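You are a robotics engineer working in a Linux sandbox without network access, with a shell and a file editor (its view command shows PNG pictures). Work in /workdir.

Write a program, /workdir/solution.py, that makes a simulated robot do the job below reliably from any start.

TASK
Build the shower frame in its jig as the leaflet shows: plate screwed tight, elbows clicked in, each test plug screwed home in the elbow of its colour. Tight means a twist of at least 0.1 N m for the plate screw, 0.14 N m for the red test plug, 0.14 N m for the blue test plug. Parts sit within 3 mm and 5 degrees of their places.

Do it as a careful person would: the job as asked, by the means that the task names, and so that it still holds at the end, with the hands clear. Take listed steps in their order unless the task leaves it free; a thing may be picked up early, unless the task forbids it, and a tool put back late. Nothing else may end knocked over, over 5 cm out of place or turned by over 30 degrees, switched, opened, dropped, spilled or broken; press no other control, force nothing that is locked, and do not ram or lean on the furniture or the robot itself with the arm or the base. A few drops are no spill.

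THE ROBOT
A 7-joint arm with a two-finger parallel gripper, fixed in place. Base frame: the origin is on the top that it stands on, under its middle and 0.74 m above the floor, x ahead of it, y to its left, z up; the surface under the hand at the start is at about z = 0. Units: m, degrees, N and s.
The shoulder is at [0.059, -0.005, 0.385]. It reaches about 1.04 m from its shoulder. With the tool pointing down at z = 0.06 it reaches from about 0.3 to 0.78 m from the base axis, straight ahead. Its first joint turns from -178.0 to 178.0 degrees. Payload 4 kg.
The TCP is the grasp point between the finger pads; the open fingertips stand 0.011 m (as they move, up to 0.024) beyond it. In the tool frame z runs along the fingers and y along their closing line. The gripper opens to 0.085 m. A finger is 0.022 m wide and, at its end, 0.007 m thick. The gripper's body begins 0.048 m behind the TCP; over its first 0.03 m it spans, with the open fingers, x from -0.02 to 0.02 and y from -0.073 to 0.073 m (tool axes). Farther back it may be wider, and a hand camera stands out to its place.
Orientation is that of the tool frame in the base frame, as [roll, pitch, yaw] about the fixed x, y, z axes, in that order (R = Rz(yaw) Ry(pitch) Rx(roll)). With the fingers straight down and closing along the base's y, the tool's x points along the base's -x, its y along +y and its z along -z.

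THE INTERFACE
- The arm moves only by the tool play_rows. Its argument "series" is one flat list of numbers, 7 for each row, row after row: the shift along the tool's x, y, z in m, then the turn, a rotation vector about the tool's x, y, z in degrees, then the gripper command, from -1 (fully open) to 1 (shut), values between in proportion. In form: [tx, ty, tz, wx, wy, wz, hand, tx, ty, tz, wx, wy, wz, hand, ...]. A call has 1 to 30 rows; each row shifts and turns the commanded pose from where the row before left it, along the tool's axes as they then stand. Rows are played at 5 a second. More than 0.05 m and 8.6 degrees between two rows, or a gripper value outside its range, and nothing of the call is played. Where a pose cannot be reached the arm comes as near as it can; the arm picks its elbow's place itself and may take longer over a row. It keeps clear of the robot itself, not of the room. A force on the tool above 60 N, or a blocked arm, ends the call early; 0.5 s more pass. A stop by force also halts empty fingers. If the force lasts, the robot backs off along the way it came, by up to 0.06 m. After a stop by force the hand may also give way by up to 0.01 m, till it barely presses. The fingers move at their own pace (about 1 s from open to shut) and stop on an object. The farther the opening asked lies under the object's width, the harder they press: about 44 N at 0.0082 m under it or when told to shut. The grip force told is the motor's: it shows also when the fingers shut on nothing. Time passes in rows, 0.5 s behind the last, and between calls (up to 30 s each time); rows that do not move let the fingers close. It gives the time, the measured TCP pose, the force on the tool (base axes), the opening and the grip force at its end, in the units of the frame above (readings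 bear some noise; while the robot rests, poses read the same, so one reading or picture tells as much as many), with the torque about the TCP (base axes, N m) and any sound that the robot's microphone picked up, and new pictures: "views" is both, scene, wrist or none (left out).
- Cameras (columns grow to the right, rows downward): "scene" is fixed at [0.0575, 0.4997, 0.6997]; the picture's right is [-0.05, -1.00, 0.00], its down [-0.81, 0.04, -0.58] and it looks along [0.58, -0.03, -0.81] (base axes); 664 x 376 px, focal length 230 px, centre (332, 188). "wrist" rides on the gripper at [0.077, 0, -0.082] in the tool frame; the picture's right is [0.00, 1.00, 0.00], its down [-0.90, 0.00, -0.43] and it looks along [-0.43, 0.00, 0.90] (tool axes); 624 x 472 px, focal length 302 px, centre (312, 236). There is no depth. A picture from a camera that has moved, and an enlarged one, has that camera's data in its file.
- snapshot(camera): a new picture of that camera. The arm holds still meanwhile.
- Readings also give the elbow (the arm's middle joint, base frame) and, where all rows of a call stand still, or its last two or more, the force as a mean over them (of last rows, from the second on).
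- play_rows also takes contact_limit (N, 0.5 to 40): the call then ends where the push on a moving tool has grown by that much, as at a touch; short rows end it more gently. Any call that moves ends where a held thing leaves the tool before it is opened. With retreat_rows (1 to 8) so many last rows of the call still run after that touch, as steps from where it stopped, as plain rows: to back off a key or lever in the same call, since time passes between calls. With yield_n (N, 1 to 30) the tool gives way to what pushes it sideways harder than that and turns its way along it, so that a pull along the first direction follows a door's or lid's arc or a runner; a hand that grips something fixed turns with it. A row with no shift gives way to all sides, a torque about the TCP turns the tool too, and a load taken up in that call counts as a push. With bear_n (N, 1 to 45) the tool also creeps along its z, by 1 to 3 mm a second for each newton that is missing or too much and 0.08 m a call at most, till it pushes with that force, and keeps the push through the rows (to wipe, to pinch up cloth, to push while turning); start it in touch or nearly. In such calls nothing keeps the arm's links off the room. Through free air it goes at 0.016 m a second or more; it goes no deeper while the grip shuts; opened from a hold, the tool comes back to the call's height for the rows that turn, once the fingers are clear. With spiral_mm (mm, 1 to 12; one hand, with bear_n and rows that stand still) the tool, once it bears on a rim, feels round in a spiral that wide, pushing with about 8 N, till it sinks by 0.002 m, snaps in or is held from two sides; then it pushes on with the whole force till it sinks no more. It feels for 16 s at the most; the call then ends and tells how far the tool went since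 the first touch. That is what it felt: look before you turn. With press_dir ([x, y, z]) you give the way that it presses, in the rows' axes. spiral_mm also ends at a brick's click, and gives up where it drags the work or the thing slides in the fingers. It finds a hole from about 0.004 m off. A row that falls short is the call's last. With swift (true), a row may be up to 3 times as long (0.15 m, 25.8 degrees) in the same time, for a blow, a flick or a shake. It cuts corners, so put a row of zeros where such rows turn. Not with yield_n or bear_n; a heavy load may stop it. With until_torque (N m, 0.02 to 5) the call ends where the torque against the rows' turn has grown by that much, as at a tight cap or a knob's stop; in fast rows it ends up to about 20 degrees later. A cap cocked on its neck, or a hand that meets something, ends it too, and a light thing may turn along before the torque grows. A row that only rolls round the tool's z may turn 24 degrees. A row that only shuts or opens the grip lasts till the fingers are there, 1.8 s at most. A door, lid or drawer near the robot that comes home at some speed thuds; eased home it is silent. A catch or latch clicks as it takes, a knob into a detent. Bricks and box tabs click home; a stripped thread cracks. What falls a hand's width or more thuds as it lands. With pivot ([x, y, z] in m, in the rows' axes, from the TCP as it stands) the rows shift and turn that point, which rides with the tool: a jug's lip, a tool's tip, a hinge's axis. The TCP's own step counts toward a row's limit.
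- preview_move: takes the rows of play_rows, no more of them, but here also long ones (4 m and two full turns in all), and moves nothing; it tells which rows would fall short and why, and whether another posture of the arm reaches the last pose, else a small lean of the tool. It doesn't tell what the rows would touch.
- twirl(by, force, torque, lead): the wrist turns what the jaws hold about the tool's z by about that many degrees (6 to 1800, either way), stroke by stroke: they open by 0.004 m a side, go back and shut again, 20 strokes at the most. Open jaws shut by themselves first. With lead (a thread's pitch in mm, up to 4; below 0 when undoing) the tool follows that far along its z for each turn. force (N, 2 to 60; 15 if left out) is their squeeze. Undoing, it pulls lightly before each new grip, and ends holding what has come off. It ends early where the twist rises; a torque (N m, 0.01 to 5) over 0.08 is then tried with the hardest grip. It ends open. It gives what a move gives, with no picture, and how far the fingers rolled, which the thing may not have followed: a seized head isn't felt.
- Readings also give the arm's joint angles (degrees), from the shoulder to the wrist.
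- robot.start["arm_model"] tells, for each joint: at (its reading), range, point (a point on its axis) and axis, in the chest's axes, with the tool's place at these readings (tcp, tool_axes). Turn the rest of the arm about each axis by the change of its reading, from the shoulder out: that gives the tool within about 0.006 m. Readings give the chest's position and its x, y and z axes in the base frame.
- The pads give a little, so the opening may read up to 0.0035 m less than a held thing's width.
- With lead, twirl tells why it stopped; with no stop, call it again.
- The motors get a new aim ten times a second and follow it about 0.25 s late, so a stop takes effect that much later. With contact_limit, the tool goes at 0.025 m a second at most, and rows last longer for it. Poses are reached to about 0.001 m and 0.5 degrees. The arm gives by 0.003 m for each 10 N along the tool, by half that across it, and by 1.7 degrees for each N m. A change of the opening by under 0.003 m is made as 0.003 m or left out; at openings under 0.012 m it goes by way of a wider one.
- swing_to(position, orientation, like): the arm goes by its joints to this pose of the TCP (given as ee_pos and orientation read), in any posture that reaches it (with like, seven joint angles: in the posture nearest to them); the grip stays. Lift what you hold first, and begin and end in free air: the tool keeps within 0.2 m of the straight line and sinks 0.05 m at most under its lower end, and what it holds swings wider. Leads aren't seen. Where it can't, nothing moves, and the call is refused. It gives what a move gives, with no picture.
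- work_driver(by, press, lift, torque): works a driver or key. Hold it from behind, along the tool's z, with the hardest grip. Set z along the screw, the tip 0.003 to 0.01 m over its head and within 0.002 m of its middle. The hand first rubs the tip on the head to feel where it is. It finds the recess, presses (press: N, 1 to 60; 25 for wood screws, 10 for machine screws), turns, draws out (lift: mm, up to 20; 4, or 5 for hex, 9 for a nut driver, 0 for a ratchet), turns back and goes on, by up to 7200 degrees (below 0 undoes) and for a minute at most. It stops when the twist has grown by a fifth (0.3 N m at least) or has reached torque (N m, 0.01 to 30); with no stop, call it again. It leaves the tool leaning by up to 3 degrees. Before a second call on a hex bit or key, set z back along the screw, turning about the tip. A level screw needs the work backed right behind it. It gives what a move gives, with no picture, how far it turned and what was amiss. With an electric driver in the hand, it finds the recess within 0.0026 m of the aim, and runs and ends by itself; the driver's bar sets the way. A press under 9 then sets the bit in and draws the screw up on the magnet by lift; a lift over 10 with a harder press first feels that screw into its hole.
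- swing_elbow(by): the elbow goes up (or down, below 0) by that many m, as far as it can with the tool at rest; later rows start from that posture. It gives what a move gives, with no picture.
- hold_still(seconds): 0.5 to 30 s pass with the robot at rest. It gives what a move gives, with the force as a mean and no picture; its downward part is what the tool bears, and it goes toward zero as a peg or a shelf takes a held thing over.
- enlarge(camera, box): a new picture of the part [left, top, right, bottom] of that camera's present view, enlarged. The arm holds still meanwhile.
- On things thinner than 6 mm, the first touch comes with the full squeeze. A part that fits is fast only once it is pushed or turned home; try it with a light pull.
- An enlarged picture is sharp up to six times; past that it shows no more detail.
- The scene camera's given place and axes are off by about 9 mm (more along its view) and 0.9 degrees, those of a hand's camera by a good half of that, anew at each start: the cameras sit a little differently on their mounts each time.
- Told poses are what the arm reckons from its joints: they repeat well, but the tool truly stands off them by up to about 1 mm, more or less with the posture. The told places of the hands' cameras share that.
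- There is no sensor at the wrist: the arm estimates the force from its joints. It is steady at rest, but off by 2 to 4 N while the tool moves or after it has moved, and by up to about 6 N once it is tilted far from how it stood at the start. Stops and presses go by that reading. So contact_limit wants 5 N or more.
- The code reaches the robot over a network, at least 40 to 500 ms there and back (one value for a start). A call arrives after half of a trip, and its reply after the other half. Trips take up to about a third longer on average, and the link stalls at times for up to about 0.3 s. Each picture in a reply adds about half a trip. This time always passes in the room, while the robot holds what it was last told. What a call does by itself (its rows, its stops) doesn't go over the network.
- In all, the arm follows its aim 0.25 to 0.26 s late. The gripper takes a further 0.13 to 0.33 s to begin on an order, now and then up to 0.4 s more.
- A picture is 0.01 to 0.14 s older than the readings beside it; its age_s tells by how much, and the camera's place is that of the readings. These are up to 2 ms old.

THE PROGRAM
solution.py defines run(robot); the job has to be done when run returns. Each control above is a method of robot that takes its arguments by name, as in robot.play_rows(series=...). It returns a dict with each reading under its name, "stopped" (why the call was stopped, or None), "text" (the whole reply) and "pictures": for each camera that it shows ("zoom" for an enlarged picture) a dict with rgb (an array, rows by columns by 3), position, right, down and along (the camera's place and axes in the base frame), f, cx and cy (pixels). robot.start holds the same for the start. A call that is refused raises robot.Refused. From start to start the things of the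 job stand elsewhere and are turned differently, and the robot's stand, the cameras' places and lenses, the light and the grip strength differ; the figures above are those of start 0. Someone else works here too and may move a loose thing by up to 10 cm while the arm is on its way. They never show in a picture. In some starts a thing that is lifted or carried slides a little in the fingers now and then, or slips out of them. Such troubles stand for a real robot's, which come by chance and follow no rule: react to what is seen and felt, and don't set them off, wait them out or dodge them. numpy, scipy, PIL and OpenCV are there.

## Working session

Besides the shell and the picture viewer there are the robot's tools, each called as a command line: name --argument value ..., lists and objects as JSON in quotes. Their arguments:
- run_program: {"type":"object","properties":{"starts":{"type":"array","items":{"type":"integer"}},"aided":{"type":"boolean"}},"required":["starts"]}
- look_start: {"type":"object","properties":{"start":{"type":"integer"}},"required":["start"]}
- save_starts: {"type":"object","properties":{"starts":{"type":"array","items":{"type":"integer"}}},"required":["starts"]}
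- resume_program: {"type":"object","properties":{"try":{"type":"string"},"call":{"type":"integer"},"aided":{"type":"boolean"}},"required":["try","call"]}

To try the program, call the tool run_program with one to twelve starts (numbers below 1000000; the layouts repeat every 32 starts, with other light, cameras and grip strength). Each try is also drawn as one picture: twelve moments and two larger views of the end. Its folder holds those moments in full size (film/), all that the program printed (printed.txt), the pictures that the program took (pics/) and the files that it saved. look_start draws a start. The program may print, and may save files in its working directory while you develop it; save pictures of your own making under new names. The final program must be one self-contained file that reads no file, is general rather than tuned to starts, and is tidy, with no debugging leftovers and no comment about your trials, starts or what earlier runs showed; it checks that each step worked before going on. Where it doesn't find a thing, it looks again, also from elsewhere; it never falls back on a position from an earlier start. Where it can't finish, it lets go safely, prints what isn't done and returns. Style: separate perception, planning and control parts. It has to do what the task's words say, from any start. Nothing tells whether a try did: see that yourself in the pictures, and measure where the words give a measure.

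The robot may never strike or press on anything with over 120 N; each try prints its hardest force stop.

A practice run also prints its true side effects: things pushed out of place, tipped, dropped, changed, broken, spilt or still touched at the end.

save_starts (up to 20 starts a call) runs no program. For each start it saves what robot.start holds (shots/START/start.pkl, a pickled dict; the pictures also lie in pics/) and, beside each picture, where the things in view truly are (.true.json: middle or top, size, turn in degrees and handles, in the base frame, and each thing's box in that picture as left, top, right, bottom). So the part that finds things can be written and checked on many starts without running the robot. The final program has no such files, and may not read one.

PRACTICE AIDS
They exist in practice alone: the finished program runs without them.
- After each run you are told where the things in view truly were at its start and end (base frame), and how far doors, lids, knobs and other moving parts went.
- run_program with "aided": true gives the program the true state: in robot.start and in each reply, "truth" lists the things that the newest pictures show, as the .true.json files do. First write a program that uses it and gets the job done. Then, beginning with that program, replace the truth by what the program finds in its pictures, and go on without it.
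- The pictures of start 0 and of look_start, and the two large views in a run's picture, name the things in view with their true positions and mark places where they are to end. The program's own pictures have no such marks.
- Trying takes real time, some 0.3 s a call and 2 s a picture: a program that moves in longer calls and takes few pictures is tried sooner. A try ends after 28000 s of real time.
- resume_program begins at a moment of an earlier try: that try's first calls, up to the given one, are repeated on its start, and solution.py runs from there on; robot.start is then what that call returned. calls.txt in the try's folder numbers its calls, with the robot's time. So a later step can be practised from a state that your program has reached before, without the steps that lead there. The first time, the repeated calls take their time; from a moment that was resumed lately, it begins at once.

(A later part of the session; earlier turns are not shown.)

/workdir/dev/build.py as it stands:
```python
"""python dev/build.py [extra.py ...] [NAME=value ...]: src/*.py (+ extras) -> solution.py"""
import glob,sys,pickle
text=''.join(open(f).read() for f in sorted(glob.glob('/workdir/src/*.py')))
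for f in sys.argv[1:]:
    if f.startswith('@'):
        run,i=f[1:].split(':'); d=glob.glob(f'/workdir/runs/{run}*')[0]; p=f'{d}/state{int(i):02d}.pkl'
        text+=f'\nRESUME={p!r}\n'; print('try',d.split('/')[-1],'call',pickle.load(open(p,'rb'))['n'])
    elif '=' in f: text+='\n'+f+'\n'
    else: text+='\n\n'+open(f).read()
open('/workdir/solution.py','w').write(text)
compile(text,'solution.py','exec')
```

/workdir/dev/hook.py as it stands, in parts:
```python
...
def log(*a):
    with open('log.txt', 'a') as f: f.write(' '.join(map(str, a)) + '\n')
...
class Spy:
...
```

```bash
cd /workdir && cat > dev/watch.py <<'E'
_getattr = Spy.__getattr__; SEEN = {}
def _watch(s, name):
    f = _getattr(s, name)
    def g(**k):
        r = f(**k)
        for t in r.get('truth') or []:
            if t['name'] == 'leaflet':
                now = (tuple(t['centre']), t['yaw'])
                if SEEN.get('v', now) != now: log('  LEAFLET MOVED', SEEN['v'], now, 'since call', SEEN['n'])
                SEEN.update(v=now, n=s.n)
        stops = [l for l in r.get('text', '').splitlines() if l.startswith('stops so far')]
        if stops and stops != SEEN.get('stops'):
            SEEN['stops'] = stops
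            log('  FORCESTOP', stops, [fr.name + ':' + str(fr.lineno) for fr in traceback.extract_stack()[-9:-1]])
        return r
    return g
Spy.__getattr__ = _watch
E
python dev/build.py dev/hook.py dev/watch.py && tail -3 solution.py && python -c "import ast;ast.parse(open('solution.py').read())"
```

```text
        return r
    return g
Spy.__getattr__ = _watch
```

run_program --starts '[258,290,322,354,256,288,320,352,278,310,342,282]' --aided true

```text
start 258: the program ran to its end; ended at 2042 s after 1075 calls; force stops 0; side effects: none; picture: runs/067_start258/film.png
truly, at the start (base frame, m): housed stud middle [0.078, 0.391, 0.032], turned -147.0 degrees; housed stud middle [0.47, -0.155, 0.032], turned 39.0 degrees; drilled noggin middle [0.224, 0.379, 0.016], turned 40.0 degrees; clip noggin middle [0.239, 0.267, 0.029], turned -133.0 degrees; mixer plate middle [0.454, 0.213, 0.01], turned -52.0 degrees; red elbow tail middle [0.582, -0.28, 0.02], turned -48.0 degrees; red test plug middle [0.732, -0.085, 0.019], turned -139.0 degrees; plate screw middle [0.654, -0.07, 0.004], turned 126.0 degrees; blue elbow tail middle [0.555, -0.196, 0.02], turned -57.0 degrees; blue test plug middle [0.816, -0.068, 0.019], turned 157.0 degrees; leaflet middle [0.615, 0.282, 0.133], turned -45.0 degrees
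truly, at the end (base frame, m): housed stud middle [0.28, 0.139, 0.047], turned -135.0 degrees; housed stud middle [0.47, -0.053, 0.047], turned 45.0 degrees; drilled noggin middle [0.417, 0.085, 0.062], turned -45.0 degrees; clip noggin middle [0.332, 0.001, 0.075], turned 135.0 degrees; mixer plate middle [0.418, 0.085, 0.088], turned -45.0 degrees; plate screw middle [0.435, 0.068, 0.075], turned -80.0 degrees; red elbow tail middle [0.307, 0.081, 0.101], turned -45.0 degrees; red test plug middle [0.365, 0.139, 0.129], turned 179.0 degrees; plate screw middle [0.4, 0.103, 0.075], turned -74.0 degrees; blue elbow tail middle [0.413, -0.024, 0.101], turned -46.0 degrees; blue test plug middle [0.47, 0.032, 0.129], turned -178.0 degrees; leaflet middle [0.615, 0.282, 0.133], turned -45.0 degrees
BUILT

start 290: the program ran to its end; ended at 1610 s after 886 calls; force stops 0; side effects: none; picture: runs/067_start290/film.png
truly, at the start (base frame, m): housed stud middle [0.078, 0.391, 0.032], turned -147.0 degrees; housed stud middle [0.47, -0.155, 0.032], turned 39.0 degrees; drilled noggin middle [0.224, 0.38, 0.016], turned 40.0 degrees; clip noggin middle [0.239, 0.267, 0.029], turned -133.0 degrees; mixer plate middle [0.454, 0.213, 0.01], turned -52.0 degrees; plate screw middle [0.748, 0.039, 0.004], turned -133.0 degrees; red elbow tail middle [0.582, -0.28, 0.02], turned -48.0 degrees; red test plug middle [0.732, -0.085, 0.019], turned -139.0 degrees; plate screw middle [0.654, -0.07, 0.004], turned 126.0 degrees; blue elbow tail middle [0.555, -0.196, 0.02], turned -57.0 degrees; blue test plug middle [0.816, -0.068, 0.019], turned 157.0 degrees; orange screwdriver middle [0.779, -0.25, 0.015], turned 39.0 degrees
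truly, at the end (base frame, m): housed stud middle [0.28, 0.139, 0.047], turned -135.0 degrees; housed stud middle [0.47, -0.053, 0.047], turned 45.0 degrees; drilled noggin middle [0.417, 0.086, 0.062], turned -45.0 degrees; clip noggin middle [0.332, 0.002, 0.075], turned 135.0 degrees; mixer plate middle [0.418, 0.086, 0.087], turned -45.0 degrees; plate screw middle [0.435, 0.068, 0.075], turned -81.0 degrees; red elbow tail middle [0.307, 0.082, 0.101], turned -45.0 degrees; red test plug middle [0.365, 0.139, 0.129], turned 179.0 degrees; plate screw middle [0.4, 0.103, 0.075], turned -78.0 degrees; blue elbow tail middle [0.413, -0.024, 0.101], turned -46.0 degrees; blue test plug middle [0.47, 0.032, 0.129], turned 150.0 degrees; leaflet middle [0.615, 0.283, 0.133], turned -45.0 degrees
BUILT

start 322: the program ran to its end; ended at 1840 s after 914 calls; force stops 0; side effects: none; picture: runs/067_start322/film.png
truly, at the start (base frame, m): housed stud middle [0.078, 0.391, 0.032], turned -147.0 degrees; housed stud middle [0.47, -0.155, 0.032], turned 39.0 degrees; drilled noggin middle [0.224, 0.38, 0.016], turned 40.0 degrees; clip noggin middle [0.239, 0.267, 0.029], turned -133.0 degrees; mixer plate middle [0.454, 0.213, 0.01], turned -52.0 degrees; plate screw middle [0.748, 0.039, 0.004], turned -133.0 degrees; red elbow tail middle [0.582, -0.28, 0.02], turned -48.0 degrees; red test plug middle [0.732, -0.085, 0.019], turned -139.0 degrees; plate screw middle [0.654, -0.07, 0.004], turned 126.0 degrees; blue elbow tail middle [0.555, -0.196, 0.02], turned -57.0 degrees; blue test plug middle [0.816, -0.068, 0.019], turned 157.0 degrees; leaflet middle [0.615, 0.283, 0.133], turned -45.0 degrees
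truly, at the end (base frame, m): housed stud middle [0.28, 0.139, 0.047], turned -135.0 degrees; housed stud middle [0.471, -0.052, 0.047], turned 45.0 degrees; drilled noggin middle [0.418, 0.086, 0.062], turned -45.0 degrees; clip noggin middle [0.332, 0.002, 0.075], turned 135.0 degrees; mixer plate middle [0.417, 0.086, 0.088], turned -45.0 degrees; plate screw middle [0.435, 0.068, 0.075], turned -50.0 degrees; red elbow tail middle [0.307, 0.082, 0.101], turned -45.0 degrees; red test plug middle [0.365, 0.139, 0.129], turned -180.0 degrees; plate screw middle [0.4, 0.104, 0.075], turned -65.0 degrees; blue elbow tail middle [0.412, -0.024, 0.101], turned -45.0 degrees; blue test plug middle [0.47, 0.032, 0.129], turned -179.0 degrees; leaflet middle [0.615, 0.283, 0.133], turned -45.0 degrees
BUILT

start 354: the program ran to its end; ended at 1637 s after 898 calls; force stops 0; side effects: none; picture: runs/067_start354/film.png
truly, at the start (base frame, m): housed stud middle [0.078, 0.391, 0.032], turned -147.0 degrees; housed stud middle [0.47, -0.155, 0.032], turned 39.0 degrees; drilled noggin middle [0.224, 0.379, 0.016], turned 40.0 degrees; clip noggin middle [0.239, 0.267, 0.029], turned -133.0 degrees; mixer plate middle [0.454, 0.213, 0.01], turned -52.0 degrees; plate screw middle [0.748, 0.038, 0.004], turned -133.0 degrees; red elbow tail middle [0.582, -0.28, 0.02], turned -48.0 degrees; red test plug middle [0.732, -0.085, 0.019], turned -139.0 degrees; blue elbow tail middle [0.555, -0.196, 0.02], turned -57.0 degrees; blue test plug middle [0.816, -0.068, 0.019], turned 157.0 degrees; leaflet middle [0.615, 0.282, 0.133], turned -45.0 degrees
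truly, at the end (base frame, m): housed stud middle [0.28, 0.138, 0.047], turned -135.0 degrees; housed stud middle [0.47, -0.054, 0.047], turned 45.0 degrees; drilled noggin middle [0.418, 0.084, 0.062], turned -45.0 degrees; clip noggin middle [0.332, 0.0, 0.075], turned 135.0 degrees; mixer plate middle [0.418, 0.084, 0.088], turned -45.0 degrees; plate screw middle [0.436, 0.066, 0.075], turned -89.0 degrees; red elbow tail middle [0.307, 0.08, 0.101], turned -45.0 degrees; red test plug middle [0.364, 0.137, 0.129], turned 179.0 degrees; plate screw middle [0.4, 0.102, 0.075], turned -83.0 degrees; blue elbow tail middle [0.413, -0.025, 0.101], turned -46.0 degrees; blue test plug middle [0.471, 0.031, 0.129], turned 149.0 degrees; leaflet middle [0.615, 0.282, 0.133], turned -45.0 degrees
BUILT

start 256: the program ran to its end; ended at 3705 s after 1517 calls; force stops 0; side effects: none; picture: runs/067_start256/film.png
truly, at the start (base frame, m): housed stud middle [0.274, 0.603, 0.032], turned -19.0 degrees; housed stud middle [0.362, -0.053, 0.032], turned -180.0 degrees; drilled noggin middle [0.423, 0.498, 0.016], turned 1.0 degrees; clip noggin middle [0.234, 0.396, 0.029], turned 174.0 degrees; mixer plate middle [0.467, 0.235, 0.01], turned -97.0 degrees; plate screw middle [0.569, -0.085, 0.004], turned -20.0 degrees; red elbow tail middle [0.206, -0.218, 0.02], turned -88.0 degrees; red test plug middle [0.39, -0.211, 0.019], turned -92.0 degrees; plate screw middle [0.429, -0.133, 0.004], turned -22.0 degrees; blue elbow tail middle [0.214, -0.143, 0.02], turned -99.0 degrees; blue test plug middle [0.475, -0.167, 0.019], turned -16.0 degrees; orange screwdriver middle [0.403, -0.315, 0.015], turned 5.0 degrees; leaflet middle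 [0.623, 0.16, 0.133], turned -90.0 degrees
truly, at the end (base frame, m): housed stud middle [0.295, 0.301, 0.047], turned 0.0 degrees; housed stud middle [0.295, 0.031, 0.047], turned -180.0 degrees; drilled noggin middle [0.355, 0.166, 0.062], turned 90.0 degrees; clip noggin middle [0.235, 0.165, 0.075], turned -90.0 degrees; mixer plate middle [0.355, 0.165, 0.088], turned -90.0 degrees; plate screw middle [0.355, 0.141, 0.075], turned 110.0 degrees; red elbow tail middle [0.274, 0.24, 0.101], turned -90.0 degrees; red test plug middle [0.355, 0.24, 0.129], turned -30.0 degrees; plate screw middle [0.355, 0.191, 0.075], turned 55.0 degrees; blue elbow tail middle [0.273, 0.091, 0.101], turned -90.0 degrees; blue test plug middle [0.354, 0.09, 0.129], turned 0.0 degrees; leaflet middle [0.623, 0.16, 0.133], turned -90.0 degrees
second plate screw in its insert: found no way to take the second plate screw
second plate screw in its insert: found no way to take the second plate screw
BUILT

start 288: the program ran to its end; ended at 4790 s after 1882 calls; force stops 0; side effects: none; picture: runs/067_start288/film.png
truly, at the start (base frame, m): housed stud middle [0.274, 0.603, 0.032], turned -19.0 degrees; housed stud middle [0.362, -0.053, 0.032], turned -180.0 degrees; drilled noggin middle [0.423, 0.498, 0.016], turned 1.0 degrees; clip noggin middle [0.234, 0.396, 0.029], turned 174.0 degrees; mixer plate middle [0.467, 0.235, 0.01], turned -97.0 degrees; plate screw middle [0.569, -0.085, 0.004], turned -20.0 degrees; red elbow tail middle [0.206, -0.218, 0.02], turned -88.0 degrees; red test plug middle [0.39, -0.211, 0.019], turned -92.0 degrees; plate screw middle [0.429, -0.133, 0.004], turned -22.0 degrees; blue elbow tail middle [0.214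, -0.143, 0.02], turned -99.0 degrees; blue test plug middle [0.475, -0.167, 0.019], turned -16.0 degrees; leaflet middle [0.623, 0.16, 0.133], turned -90.0 degrees; orange screwdriver middle [0.403, -0.315, 0.015], turned 5.0 degrees
truly, at the end (base frame, m): housed stud middle [0.296, 0.301, 0.047], turned 0.0 degrees; housed stud middle [0.296, 0.031, 0.047], turned -180.0 degrees; drilled noggin middle [0.356, 0.166, 0.062], turned 90.0 degrees; clip noggin middle [0.236, 0.166, 0.075], turned -90.0 degrees; mixer plate middle [0.357, 0.166, 0.088], turned -90.0 degrees; red elbow tail middle [0.206, -0.218, 0.02], turned -88.0 degrees; plate screw middle [0.356, 0.191, 0.081], turned -77.0 degrees; blue elbow tail middle [0.214, -0.143, 0.02], turned -99.0 degrees; blue test plug middle [0.475, -0.167, 0.019], turned -16.0 degrees; leaflet middle [0.639, 0.166, 0.133], turned -94.0 degrees
first plate screw in its insert: can't find the screw stand
second plate screw in its insert: the fingers closed to 0 mm on the second plate screw
second plate screw in its insert: can't find the second plate screw
second plate screw in its insert: can't find the second plate screw
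second plate screw in its insert: can't find the second plate screw
second plate screw in its insert: can't find the second plate screw
second plate screw in its insert: can't find the second plate screw
second plate screw in its insert: can't find the second plate screw
second plate screw in its insert: can't find the second plate screw
second plate screw in its insert: can't find the second plate screw
second plate screw in its insert: can't find the second plate screw
second plate screw in its insert: can't find the second plate screw
second plate screw in its insert: can't find the second plate screw
<run_path>.Trouble: GAVE UP second plate screw in its insert

start 320: the program ran to its end; ended at 2266 s after 1156 calls; force stops 0; side effects: none; picture: runs/067_start320/film.png
truly, at the start (base frame, m): housed stud middle [0.274, 0.603, 0.032], turned -19.0 degrees; housed stud middle [0.362, -0.053, 0.032], turned -180.0 degrees; drilled noggin middle [0.423, 0.498, 0.016], turned 1.0 degrees; clip noggin middle [0.234, 0.396, 0.029], turned 174.0 degrees; mixer plate middle [0.467, 0.236, 0.01], turned -97.0 degrees; plate screw middle [0.569, -0.085, 0.004], turned -20.0 degrees; red elbow tail middle [0.206, -0.218, 0.02], turned -88.0 degrees; red test plug middle [0.39, -0.211, 0.019], turned -92.0 degrees; blue elbow tail middle [0.214, -0.143, 0.02], turned -99.0 degrees; blue test plug middle [0.475, -0.167, 0.019], turned -16.0 degrees; leaflet middle [0.623, 0.16, 0.133], turned -90.0 degrees
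truly, at the end (base frame, m): housed stud middle [0.295, 0.301, 0.047], turned 0.0 degrees; housed stud middle [0.295, 0.031, 0.047], turned -180.0 degrees; drilled noggin middle [0.355, 0.166, 0.062], turned 90.0 degrees; clip noggin middle [0.235, 0.166, 0.075], turned -90.0 degrees; mixer plate middle [0.355, 0.167, 0.088], turned -90.0 degrees; plate screw middle [0.355, 0.141, 0.075], turned 149.0 degrees; red elbow tail middle [0.274, 0.241, 0.101], turned -89.0 degrees; red test plug middle [0.355, 0.242, 0.129], turned -30.0 degrees; plate screw middle [0.355, 0.191, 0.075], turned 59.0 degrees; blue elbow tail middle [0.274, 0.091, 0.101], turned -90.0 degrees; blue test plug middle [0.355, 0.092, 0.129], turned -60.0 degrees; leaflet middle [0.623, 0.16, 0.133], turned -90.0 degrees
second plate screw in its insert: the second plate screw has left the fingers
second plate screw in its insert: the second plate screw has left the fingers
second plate screw in its insert: the second plate screw has left the fingers
BUILT

start 352: the program ran to its end; ended at 3474 s after 1564 calls; force stops 0; side effects: none; picture: runs/067_start352/film.png
truly, at the start (base frame, m): housed stud middle [0.274, 0.603, 0.032], turned -19.0 degrees; housed stud middle [0.362, -0.053, 0.032], turned -180.0 degrees; drilled noggin middle [0.423, 0.498, 0.016], turned 1.0 degrees; clip noggin middle [0.234, 0.396, 0.029], turned 174.0 degrees; mixer plate middle [0.467, 0.235, 0.01], turned -97.0 degrees; red elbow tail middle [0.206, -0.218, 0.02], turned -88.0 degrees; red test plug middle [0.39, -0.211, 0.019], turned -92.0 degrees; blue elbow tail middle [0.214, -0.143, 0.02], turned -99.0 degrees; blue test plug middle [0.475, -0.167, 0.019], turned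 -16.0 degrees
truly, at the end (base frame, m): housed stud middle [0.296, 0.3, 0.047], turned 0.0 degrees; housed stud middle [0.295, 0.03, 0.047], turned 180.0 degrees; drilled noggin middle [0.356, 0.165, 0.062], turned 90.0 degrees; clip noggin middle [0.235, 0.166, 0.075], turned -90.0 degrees; mixer plate middle [0.355, 0.165, 0.088], turned -91.0 degrees; plate screw middle [0.355, 0.14, 0.075], turned -130.0 degrees; red elbow tail middle [0.275, 0.24, 0.101], turned -90.0 degrees; red test plug middle [0.356, 0.24, 0.129], turned -30.0 degrees; plate screw middle [0.356, 0.19, 0.075], turned -99.0 degrees; blue elbow tail middle [0.274, 0.09, 0.101], turned -90.0 degrees; blue test plug middle [0.355, 0.09, 0.129], turned -59.0 degrees; leaflet middle [0.623, 0.16, 0.133], turned -90.0 degrees
second plate screw in its insert: the second plate screw has left the fingers
second plate screw in its insert: the second plate screw has left the fingers
second plate screw in its insert: can't find the second plate screw
second plate screw in its insert: found no way to take the second plate screw
second plate screw in its insert: the second plate screw has left the fingers
red elbow clicked in: the red elbow has left the fingers
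BUILT

start 278: the program ran to its end; ended at 1866 s after 912 calls; force stops 0; side effects: none; picture: runs/067_start278/film.png
truly, at the start (base frame, m): housed stud middle [0.255, 0.508, 0.032], turned -1.0 degrees; housed stud middle [0.26, -0.167, 0.032], turned 7.0 degrees; drilled noggin middle [0.409, 0.371, 0.016], turned 9.0 degrees; clip noggin middle [0.247, 0.281, 0.029], turned 0.0 degrees; mixer plate middle [0.493, 0.132, 0.01], turned -89.0 degrees; plate screw middle [0.449, 0.001, 0.004], turned -53.0 degrees; red elbow tail middle [0.458, -0.362, 0.02], turned -180.0 degrees; red test plug middle [0.633, -0.233, 0.019], turned 53.0 degrees; plate screw middle [0.54, -0.198, 0.004], turned 17.0 degrees; blue elbow tail middle [0.281, -0.272, 0.02], turned -69.0 degrees; blue test plug middle [0.421, -0.198, 0.019], turned -16.0 degrees; leaflet middle [0.634, 0.065, 0.133], turned -90.0 degrees
truly, at the end (base frame, m): housed stud middle [0.296, 0.2, 0.047], turned 0.0 degrees; housed stud middle [0.295, -0.07, 0.047], turned 0.0 degrees; drilled noggin middle [0.356, 0.065, 0.062], turned 90.0 degrees; clip noggin middle [0.236, 0.065, 0.075], turned 90.0 degrees; mixer plate middle [0.356, 0.066, 0.088], turned -91.0 degrees; plate screw middle [0.356, 0.04, 0.075], turned -85.0 degrees; red elbow tail middle [0.276, 0.14, 0.101], turned -89.0 degrees; red test plug middle [0.357, 0.141, 0.129], turned 122.0 degrees; plate screw middle [0.356, 0.09, 0.075], turned -86.0 degrees; blue elbow tail middle [0.274, -0.01, 0.101], turned -89.0 degrees; blue test plug middle [0.355, -0.009, 0.129], turned -89.0 degrees; leaflet middle [0.634, 0.065, 0.133], turned -90.0 degrees
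BUILT

start 310: the program ran to its end; ended at 1673 s after 886 calls; force stops 0; side effects: none; picture: runs/067_start310/film.png
truly, at the start (base frame, m): housed stud middle [0.255, 0.508, 0.032], turned -1.0 degrees; housed stud middle [0.26, -0.167, 0.032], turned 7.0 degrees; drilled noggin middle [0.409, 0.371, 0.016], turned 9.0 degrees; clip noggin middle [0.247, 0.281, 0.029], turned 0.0 degrees; mixer plate middle [0.493, 0.132, 0.01], turned -89.0 degrees; plate screw middle [0.449, 0.001, 0.004], turned -53.0 degrees; red elbow tail middle [0.458, -0.362, 0.02], turned -180.0 degrees; red test plug middle [0.633, -0.233, 0.019], turned 53.0 degrees; plate screw middle [0.54, -0.198, 0.004], turned 17.0 degrees; blue elbow tail middle [0.281, -0.272, 0.02], turned -69.0 degrees; blue test plug middle [0.421, -0.198, 0.019], turned -16.0 degrees; leaflet middle [0.634, 0.065, 0.133], turned -90.0 degrees
truly, at the end (base frame, m): housed stud middle [0.296, 0.201, 0.047], turned 0.0 degrees; housed stud middle [0.295, -0.069, 0.047], turned 0.0 degrees; drilled noggin middle [0.355, 0.066, 0.062], turned 90.0 degrees; clip noggin middle [0.236, 0.066, 0.075], turned 90.0 degrees; mixer plate middle [0.355, 0.066, 0.088], turned -90.0 degrees; plate screw middle [0.355, 0.041, 0.075], turned -86.0 degrees; red elbow tail middle [0.274, 0.141, 0.101], turned -90.0 degrees; red test plug middle [0.355, 0.141, 0.129], turned 119.0 degrees; plate screw middle [0.355, 0.091, 0.075], turned -86.0 degrees; blue elbow tail middle [0.274, -0.009, 0.101], turned -90.0 degrees; blue test plug middle [0.355, -0.009, 0.129], turned -91.0 degrees; leaflet middle [0.634, 0.065, 0.133], turned -90.0 degrees
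BUILT

start 342: the program ran to its end; ended at 1849 s after 950 calls; force stops 0; side effects: none; picture: runs/067_start342/film.png
truly, at the start (base frame, m): housed stud middle [0.255, 0.508, 0.032], turned -1.0 degrees; housed stud middle [0.26, -0.167, 0.032], turned 7.0 degrees; drilled noggin middle [0.409, 0.371, 0.016], turned 9.0 degrees; clip noggin middle [0.247, 0.281, 0.029], turned 0.0 degrees; mixer plate middle [0.493, 0.132, 0.01], turned -89.0 degrees; plate screw middle [0.449, 0.001, 0.004], turned -53.0 degrees; red elbow tail middle [0.458, -0.362, 0.02], turned -180.0 degrees; red test plug middle [0.633, -0.233, 0.019], turned 53.0 degrees; blue elbow tail middle [0.281, -0.272, 0.02], turned -69.0 degrees; blue test plug middle [0.421, -0.198, 0.019], turned -16.0 degrees; leaflet middle [0.634, 0.065, 0.133], turned -90.0 degrees
truly, at the end (base frame, m): housed stud middle [0.296, 0.201, 0.047], turned 0.0 degrees; housed stud middle [0.296, -0.069, 0.047], turned 0.0 degrees; drilled noggin middle [0.356, 0.066, 0.062], turned 90.0 degrees; clip noggin middle [0.236, 0.066, 0.075], turned 90.0 degrees; mixer plate middle [0.356, 0.065, 0.088], turned -90.0 degrees; plate screw middle [0.356, 0.041, 0.075], turned -89.0 degrees; red elbow tail middle [0.275, 0.141, 0.101], turned -90.0 degrees; red test plug middle [0.356, 0.14, 0.129], turned 120.0 degrees; plate screw middle [0.356, 0.091, 0.075], turned -87.0 degrees; blue elbow tail middle [0.275, -0.009, 0.101], turned -91.0 degrees; blue test plug middle [0.356, -0.01, 0.129], turned -90.0 degrees; leaflet middle [0.634, 0.065, 0.133], turned -90.0 degrees
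BUILT

start 282: the program ran to its end; ended at 2046 s after 971 calls; force stops 0; side effects: none; picture: runs/067_start282/film.png
truly, at the start (base frame, m): housed stud middle [0.239, 0.38, 0.032], turned 9.0 degrees; housed stud middle [0.198, -0.271, 0.032], turned -10.0 degrees; drilled noggin middle [0.405, 0.283, 0.016], turned -2.0 degrees; clip noggin middle [0.289, 0.19, 0.029], turned 3.0 degrees; mixer plate middle [0.46, 0.033, 0.01], turned -84.0 degrees; plate screw middle [0.587, -0.288, 0.004], turned -13.0 degrees; red elbow tail middle [0.232, -0.417, 0.02], turned -99.0 degrees; red test plug middle [0.423, -0.296, 0.019], turned -16.0 degrees; plate screw middle [0.515, -0.187, 0.004], turned 3.0 degrees; blue elbow tail middle [0.286, -0.345, 0.02], turned -91.0 degrees; blue test plug middle [0.444, -0.39, 0.019], turned 80.0 degrees; leaflet middle [0.634, -0.035, 0.133], turned -90.0 degrees
truly, at the end (base frame, m): housed stud middle [0.296, 0.1, 0.047], turned 0.0 degrees; housed stud middle [0.296, -0.169, 0.047], turned 0.0 degrees; drilled noggin middle [0.356, -0.034, 0.062], turned -90.0 degrees; clip noggin middle [0.236, -0.035, 0.075], turned -90.0 degrees; mixer plate middle [0.356, -0.035, 0.088], turned -90.0 degrees; plate screw middle [0.356, -0.059, 0.075], turned -68.0 degrees; red elbow tail middle [0.275, 0.04, 0.101], turned -90.0 degrees; red test plug middle [0.356, 0.04, 0.129], turned -61.0 degrees; plate screw middle [0.356, -0.009, 0.075], turned -57.0 degrees; blue elbow tail middle [0.275, -0.11, 0.101], turned -90.0 degrees; blue test plug middle [0.356, -0.11, 0.129], turned 91.0 degrees; leaflet middle [0.637, -0.032, 0.133], turned -90.0 degrees
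second plate screw in its insert: the second plate screw has left the fingers
BUILT
```

```bash
cd /workdir && cp dev/good_062.py solution.py && grep -E "FORCESTOP|LEAFLET MOVED|leant on" runs/067*/log.txt | cut -c1-330
```

```text
runs/067_start282/log.txt:  LEAFLET MOVED ((0.634, -0.035, 0.133), -90.0) ((0.635, -0.034, 0.133), -90.0) since call 323
runs/067_start282/log.txt:  LEAFLET MOVED ((0.635, -0.034, 0.133), -90.0) ((0.637, -0.032, 0.133), -90.0) since call 324
runs/067_start288/log.txt:  LEAFLET MOVED ((0.623, 0.16, 0.133), -90.0) ((0.635, 0.169, 0.133), -95.0) since call 1230
runs/067_start288/log.txt:  LEAFLET MOVED ((0.635, 0.169, 0.133), -95.0) ((0.637, 0.168, 0.133), -95.0) since call 1707
runs/067_start288/log.txt:  LEAFLET MOVED ((0.637, 0.168, 0.133), -95.0) ((0.639, 0.166, 0.133), -94.0) since call 1708
runs/067_start354/log.txt:  LEAFLET MOVED ((0.615, 0.282, 0.133), -45.0) ((0.817, 0.485, 0.133), 135.0) since call 194
runs/067_start354/log.txt:  LEAFLET MOVED ((0.817, 0.485, 0.133), 135.0) ((0.615, 0.282, 0.133), -45.0) since call 194
runs/067_start354/log.txt:  LEAFLET MOVED ((0.615, 0.282, 0.133), -45.0) ((0.817, 0.485, 0.133), 135.0) since call 195
runs/067_start354/log.txt:  LEAFLET MOVED ((0.817, 0.485, 0.133), 135.0) ((0.615, 0.282, 0.133), -45.0) since call 195
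runs/067_start354/log.txt:  LEAFLET MOVED ((0.615, 0.282, 0.133), -45.0) ((0.817, 0.485, 0.133), 135.0) since call 196
runs/067_start354/log.txt:  LEAFLET MOVED ((0.817, 0.485, 0.133), 135.0) ((0.615, 0.282, 0.133), -45.0) since call 196
runs/067_start354/log.txt:  LEAFLET MOVED ((0.615, 0.282, 0.133), -45.0) ((0.817, 0.485, 0.133), 135.0) since call 197
runs/067_start354/log.txt:  LEAFLET MOVED ((0.817, 0.485, 0.133), 135.0) ((0.615, 0.282, 0.133), -45.0) since call 197
```

```bash
cd /workdir && cmp solution.py dev/good_062.py && echo "clean in place"; L=runs/067_start288/log.txt; grep -n -E "^===|!!!|hunt |found|truth plate|=>|LEAFLET" $L | sed -n '1,90p' | cut -c1-210
```

```text
clean in place
1:=== 0 survey of the bench (call 0, cpu 0)
33:=== 1 right stud in the jig (call 26, cpu 12)
69:=== 2 left stud in the jig (call 57, cpu 14)
104:=== 3 drilled noggin on the studs (call 89, cpu 16)
138:=== 4 clip noggin on the studs (call 120, cpu 20)
168:=== 5 mixer plate on the drilled noggin (call 149, cpu 23)
195:=== 6 first plate screw in its insert (call 175, cpu 26)
196: hunt first plate screw False
208:   => 0.74 (423.7 -136.8 6.3 y-146.89 t77.5) mixer plate [0.357, 0.165, 0.088] -90.0 t0; plate screw [0.429, -0.133, 0.004] -22.0 t79;
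210: found (423.7 -136.8 6.3 y-146.89 t77.5) middle [ 428.73 -133.5     4.97]
211: hunt second plate screw False
235:   => 0.81 (563.5 -83.7 5.0 y160.57 t78.4) mixer plate [0.357, 0.165, 0.088] -90.0 t0; plate screw [0.569, -0.085, 0.004] -20.0 t79;
237: found (563.5 -83.7 5.0 y160.57 t78.4) middle [569.17 -85.72   3.73]
245: hunt screw stand (282.3 641.1 1.5 y-18.33 t0.0)
289:  truth plate screw [0.569, -0.085, 0.004] -20.0 t79;
290:!!! first plate screw in its insert: can't find the screw stand
294: hunt screw stand (282.3 641.1 1.5 y-18.33 t0.0)
327:  truth plate screw [0.569, -0.085, 0.004] -20.0 t79;
328: found (480.5 39.2 1.5 y89.90 t0.0) middle [480.48  39.22   8.96]
390:=== 7 second plate screw in its insert (call 382, cpu 108)
408: hunt second plate screw (563.7 -83.5 5.3 y160.50 t78.4)
421:   => 0.81 (563.5 -83.8 5.4 y160.55 t77.8) mixer plate [0.357, 0.166, 0.088] -90.0 t0; plate screw [0.569, -0.085, 0.004] -20.0 t79;
423: found (563.5 -83.8 5.4 y160.55 t77.8) middle [569.16 -85.79   4.1 ]
433: hunt second plate screw (563.4 -83.1 5.2 y161.05 t77.8)
448:   => 0.81 (563.5 -83.5 5.1 y160.63 t77.6) mixer plate [0.357, 0.166, 0.088] -90.0 t0; plate screw [0.569, -0.085, 0.004] -20.0 t79;
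450: found (563.5 -83.5 5.1 y160.63 t77.6) middle [569.12 -85.53   3.81]
465:!!! second plate screw in its insert: the fingers closed to 0 mm on the second plate screw
468: hunt second plate screw (563.6 -83.3 6.4 y161.30 t77.6)
482:   => 0.63 (574.3 -71.8 5.5 y95.17 t79.7) mixer plate [0.357, 0.166, 0.088] -90.0 t0; plate screw [0.575, -0.077, 0.004] 3.0 t79;
484: found (574.3 -71.8 5.5 y95.17 t79.7) middle [574.99 -77.78   4.39]
500: hunt second plate screw (574.3 -71.8 5.5 y95.17 t79.7)
672:!!! second plate screw in its insert: can't find the second plate screw
674: hunt second plate screw (574.3 -71.8 5.5 y95.17 t79.7)
807:   => 0.22 (218.7 322.6 15.2 y1.92 t85.7) mixer plate [0.357, 0.166, 0.088] -90.0 t0;
815:!!! second plate screw in its insert: can't find the second plate screw
817: hunt second plate screw (574.3 -71.8 5.5 y95.17 t79.7)
958:!!! second plate screw in its insert: can't find the second plate screw
960: hunt second plate screw (574.3 -71.8 5.5 y95.17 t79.7)
1085:!!! second plate screw in its insert: can't find the second plate screw
1087: hunt second plate screw (574.3 -71.8 5.5 y95.17 t79.7)
1191:  #1114 swing_to REFUSED {'position': [-0.015316869466286768, 0.4131734451775735, 0.1537306550961609], 'orientation': [-159.99999999999986, -2.5444437451708134e-14, 8.196770447709394], 'like': [101.0676444
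1217:!!! second plate screw in its insert: can't find the second plate screw
1219: hunt second plate screw (574.3 -71.8 5.5 y95.17 t79.7)
1317:  LEAFLET MOVED ((0.623, 0.16, 0.133), -90.0) ((0.635, 0.169, 0.133), -95.0) since call 1230
1350:!!! second plate screw in its insert: can't find the second plate screw
1352: hunt second plate screw (574.3 -71.8 5.5 y95.17 t79.7)
1365:   => 0.80 (574.2 -71.9 5.2 y96.34 t78.5) mixer plate [0.357, 0.166, 0.088] -90.0 t0; plate screw [0.575, -0.077, 0.004] 3.0 t79;
1367: found (574.2 -71.9 5.2 y96.34 t78.5) middle [574.89 -77.86   3.98]
1390: hunt second plate screw (576.5 -91.6 4.3 y90.54 t78.5)
1524:!!! second plate screw in its insert: can't find the second plate screw
1526: hunt second plate screw (576.5 -91.6 4.3 y90.54 t78.5)
1641:!!! second plate screw in its insert: can't find the second plate screw
1643: hunt second plate screw (576.5 -91.6 4.3 y90.54 t78.5)
1766:!!! second plate screw in its insert: can't find the second plate screw
1768: hunt second plate screw (576.5 -91.6 4.3 y90.54 t78.5)
1830:  LEAFLET MOVED ((0.635, 0.169, 0.133), -95.0) ((0.637, 0.168, 0.133), -95.0) since call 1707
1838:  LEAFLET MOVED ((0.637, 0.168, 0.133), -95.0) ((0.639, 0.166, 0.133), -94.0) since call 1708
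1886:!!! second plate screw in its insert: can't find the second plate screw
1888: hunt second plate screw (576.5 -91.6 4.3 y90.54 t78.5)
2026:!!! second plate screw in its insert: can't find the second plate screw
2034:!!! <run_path>.Trouble: GAVE UP second plate screw in its insert
```

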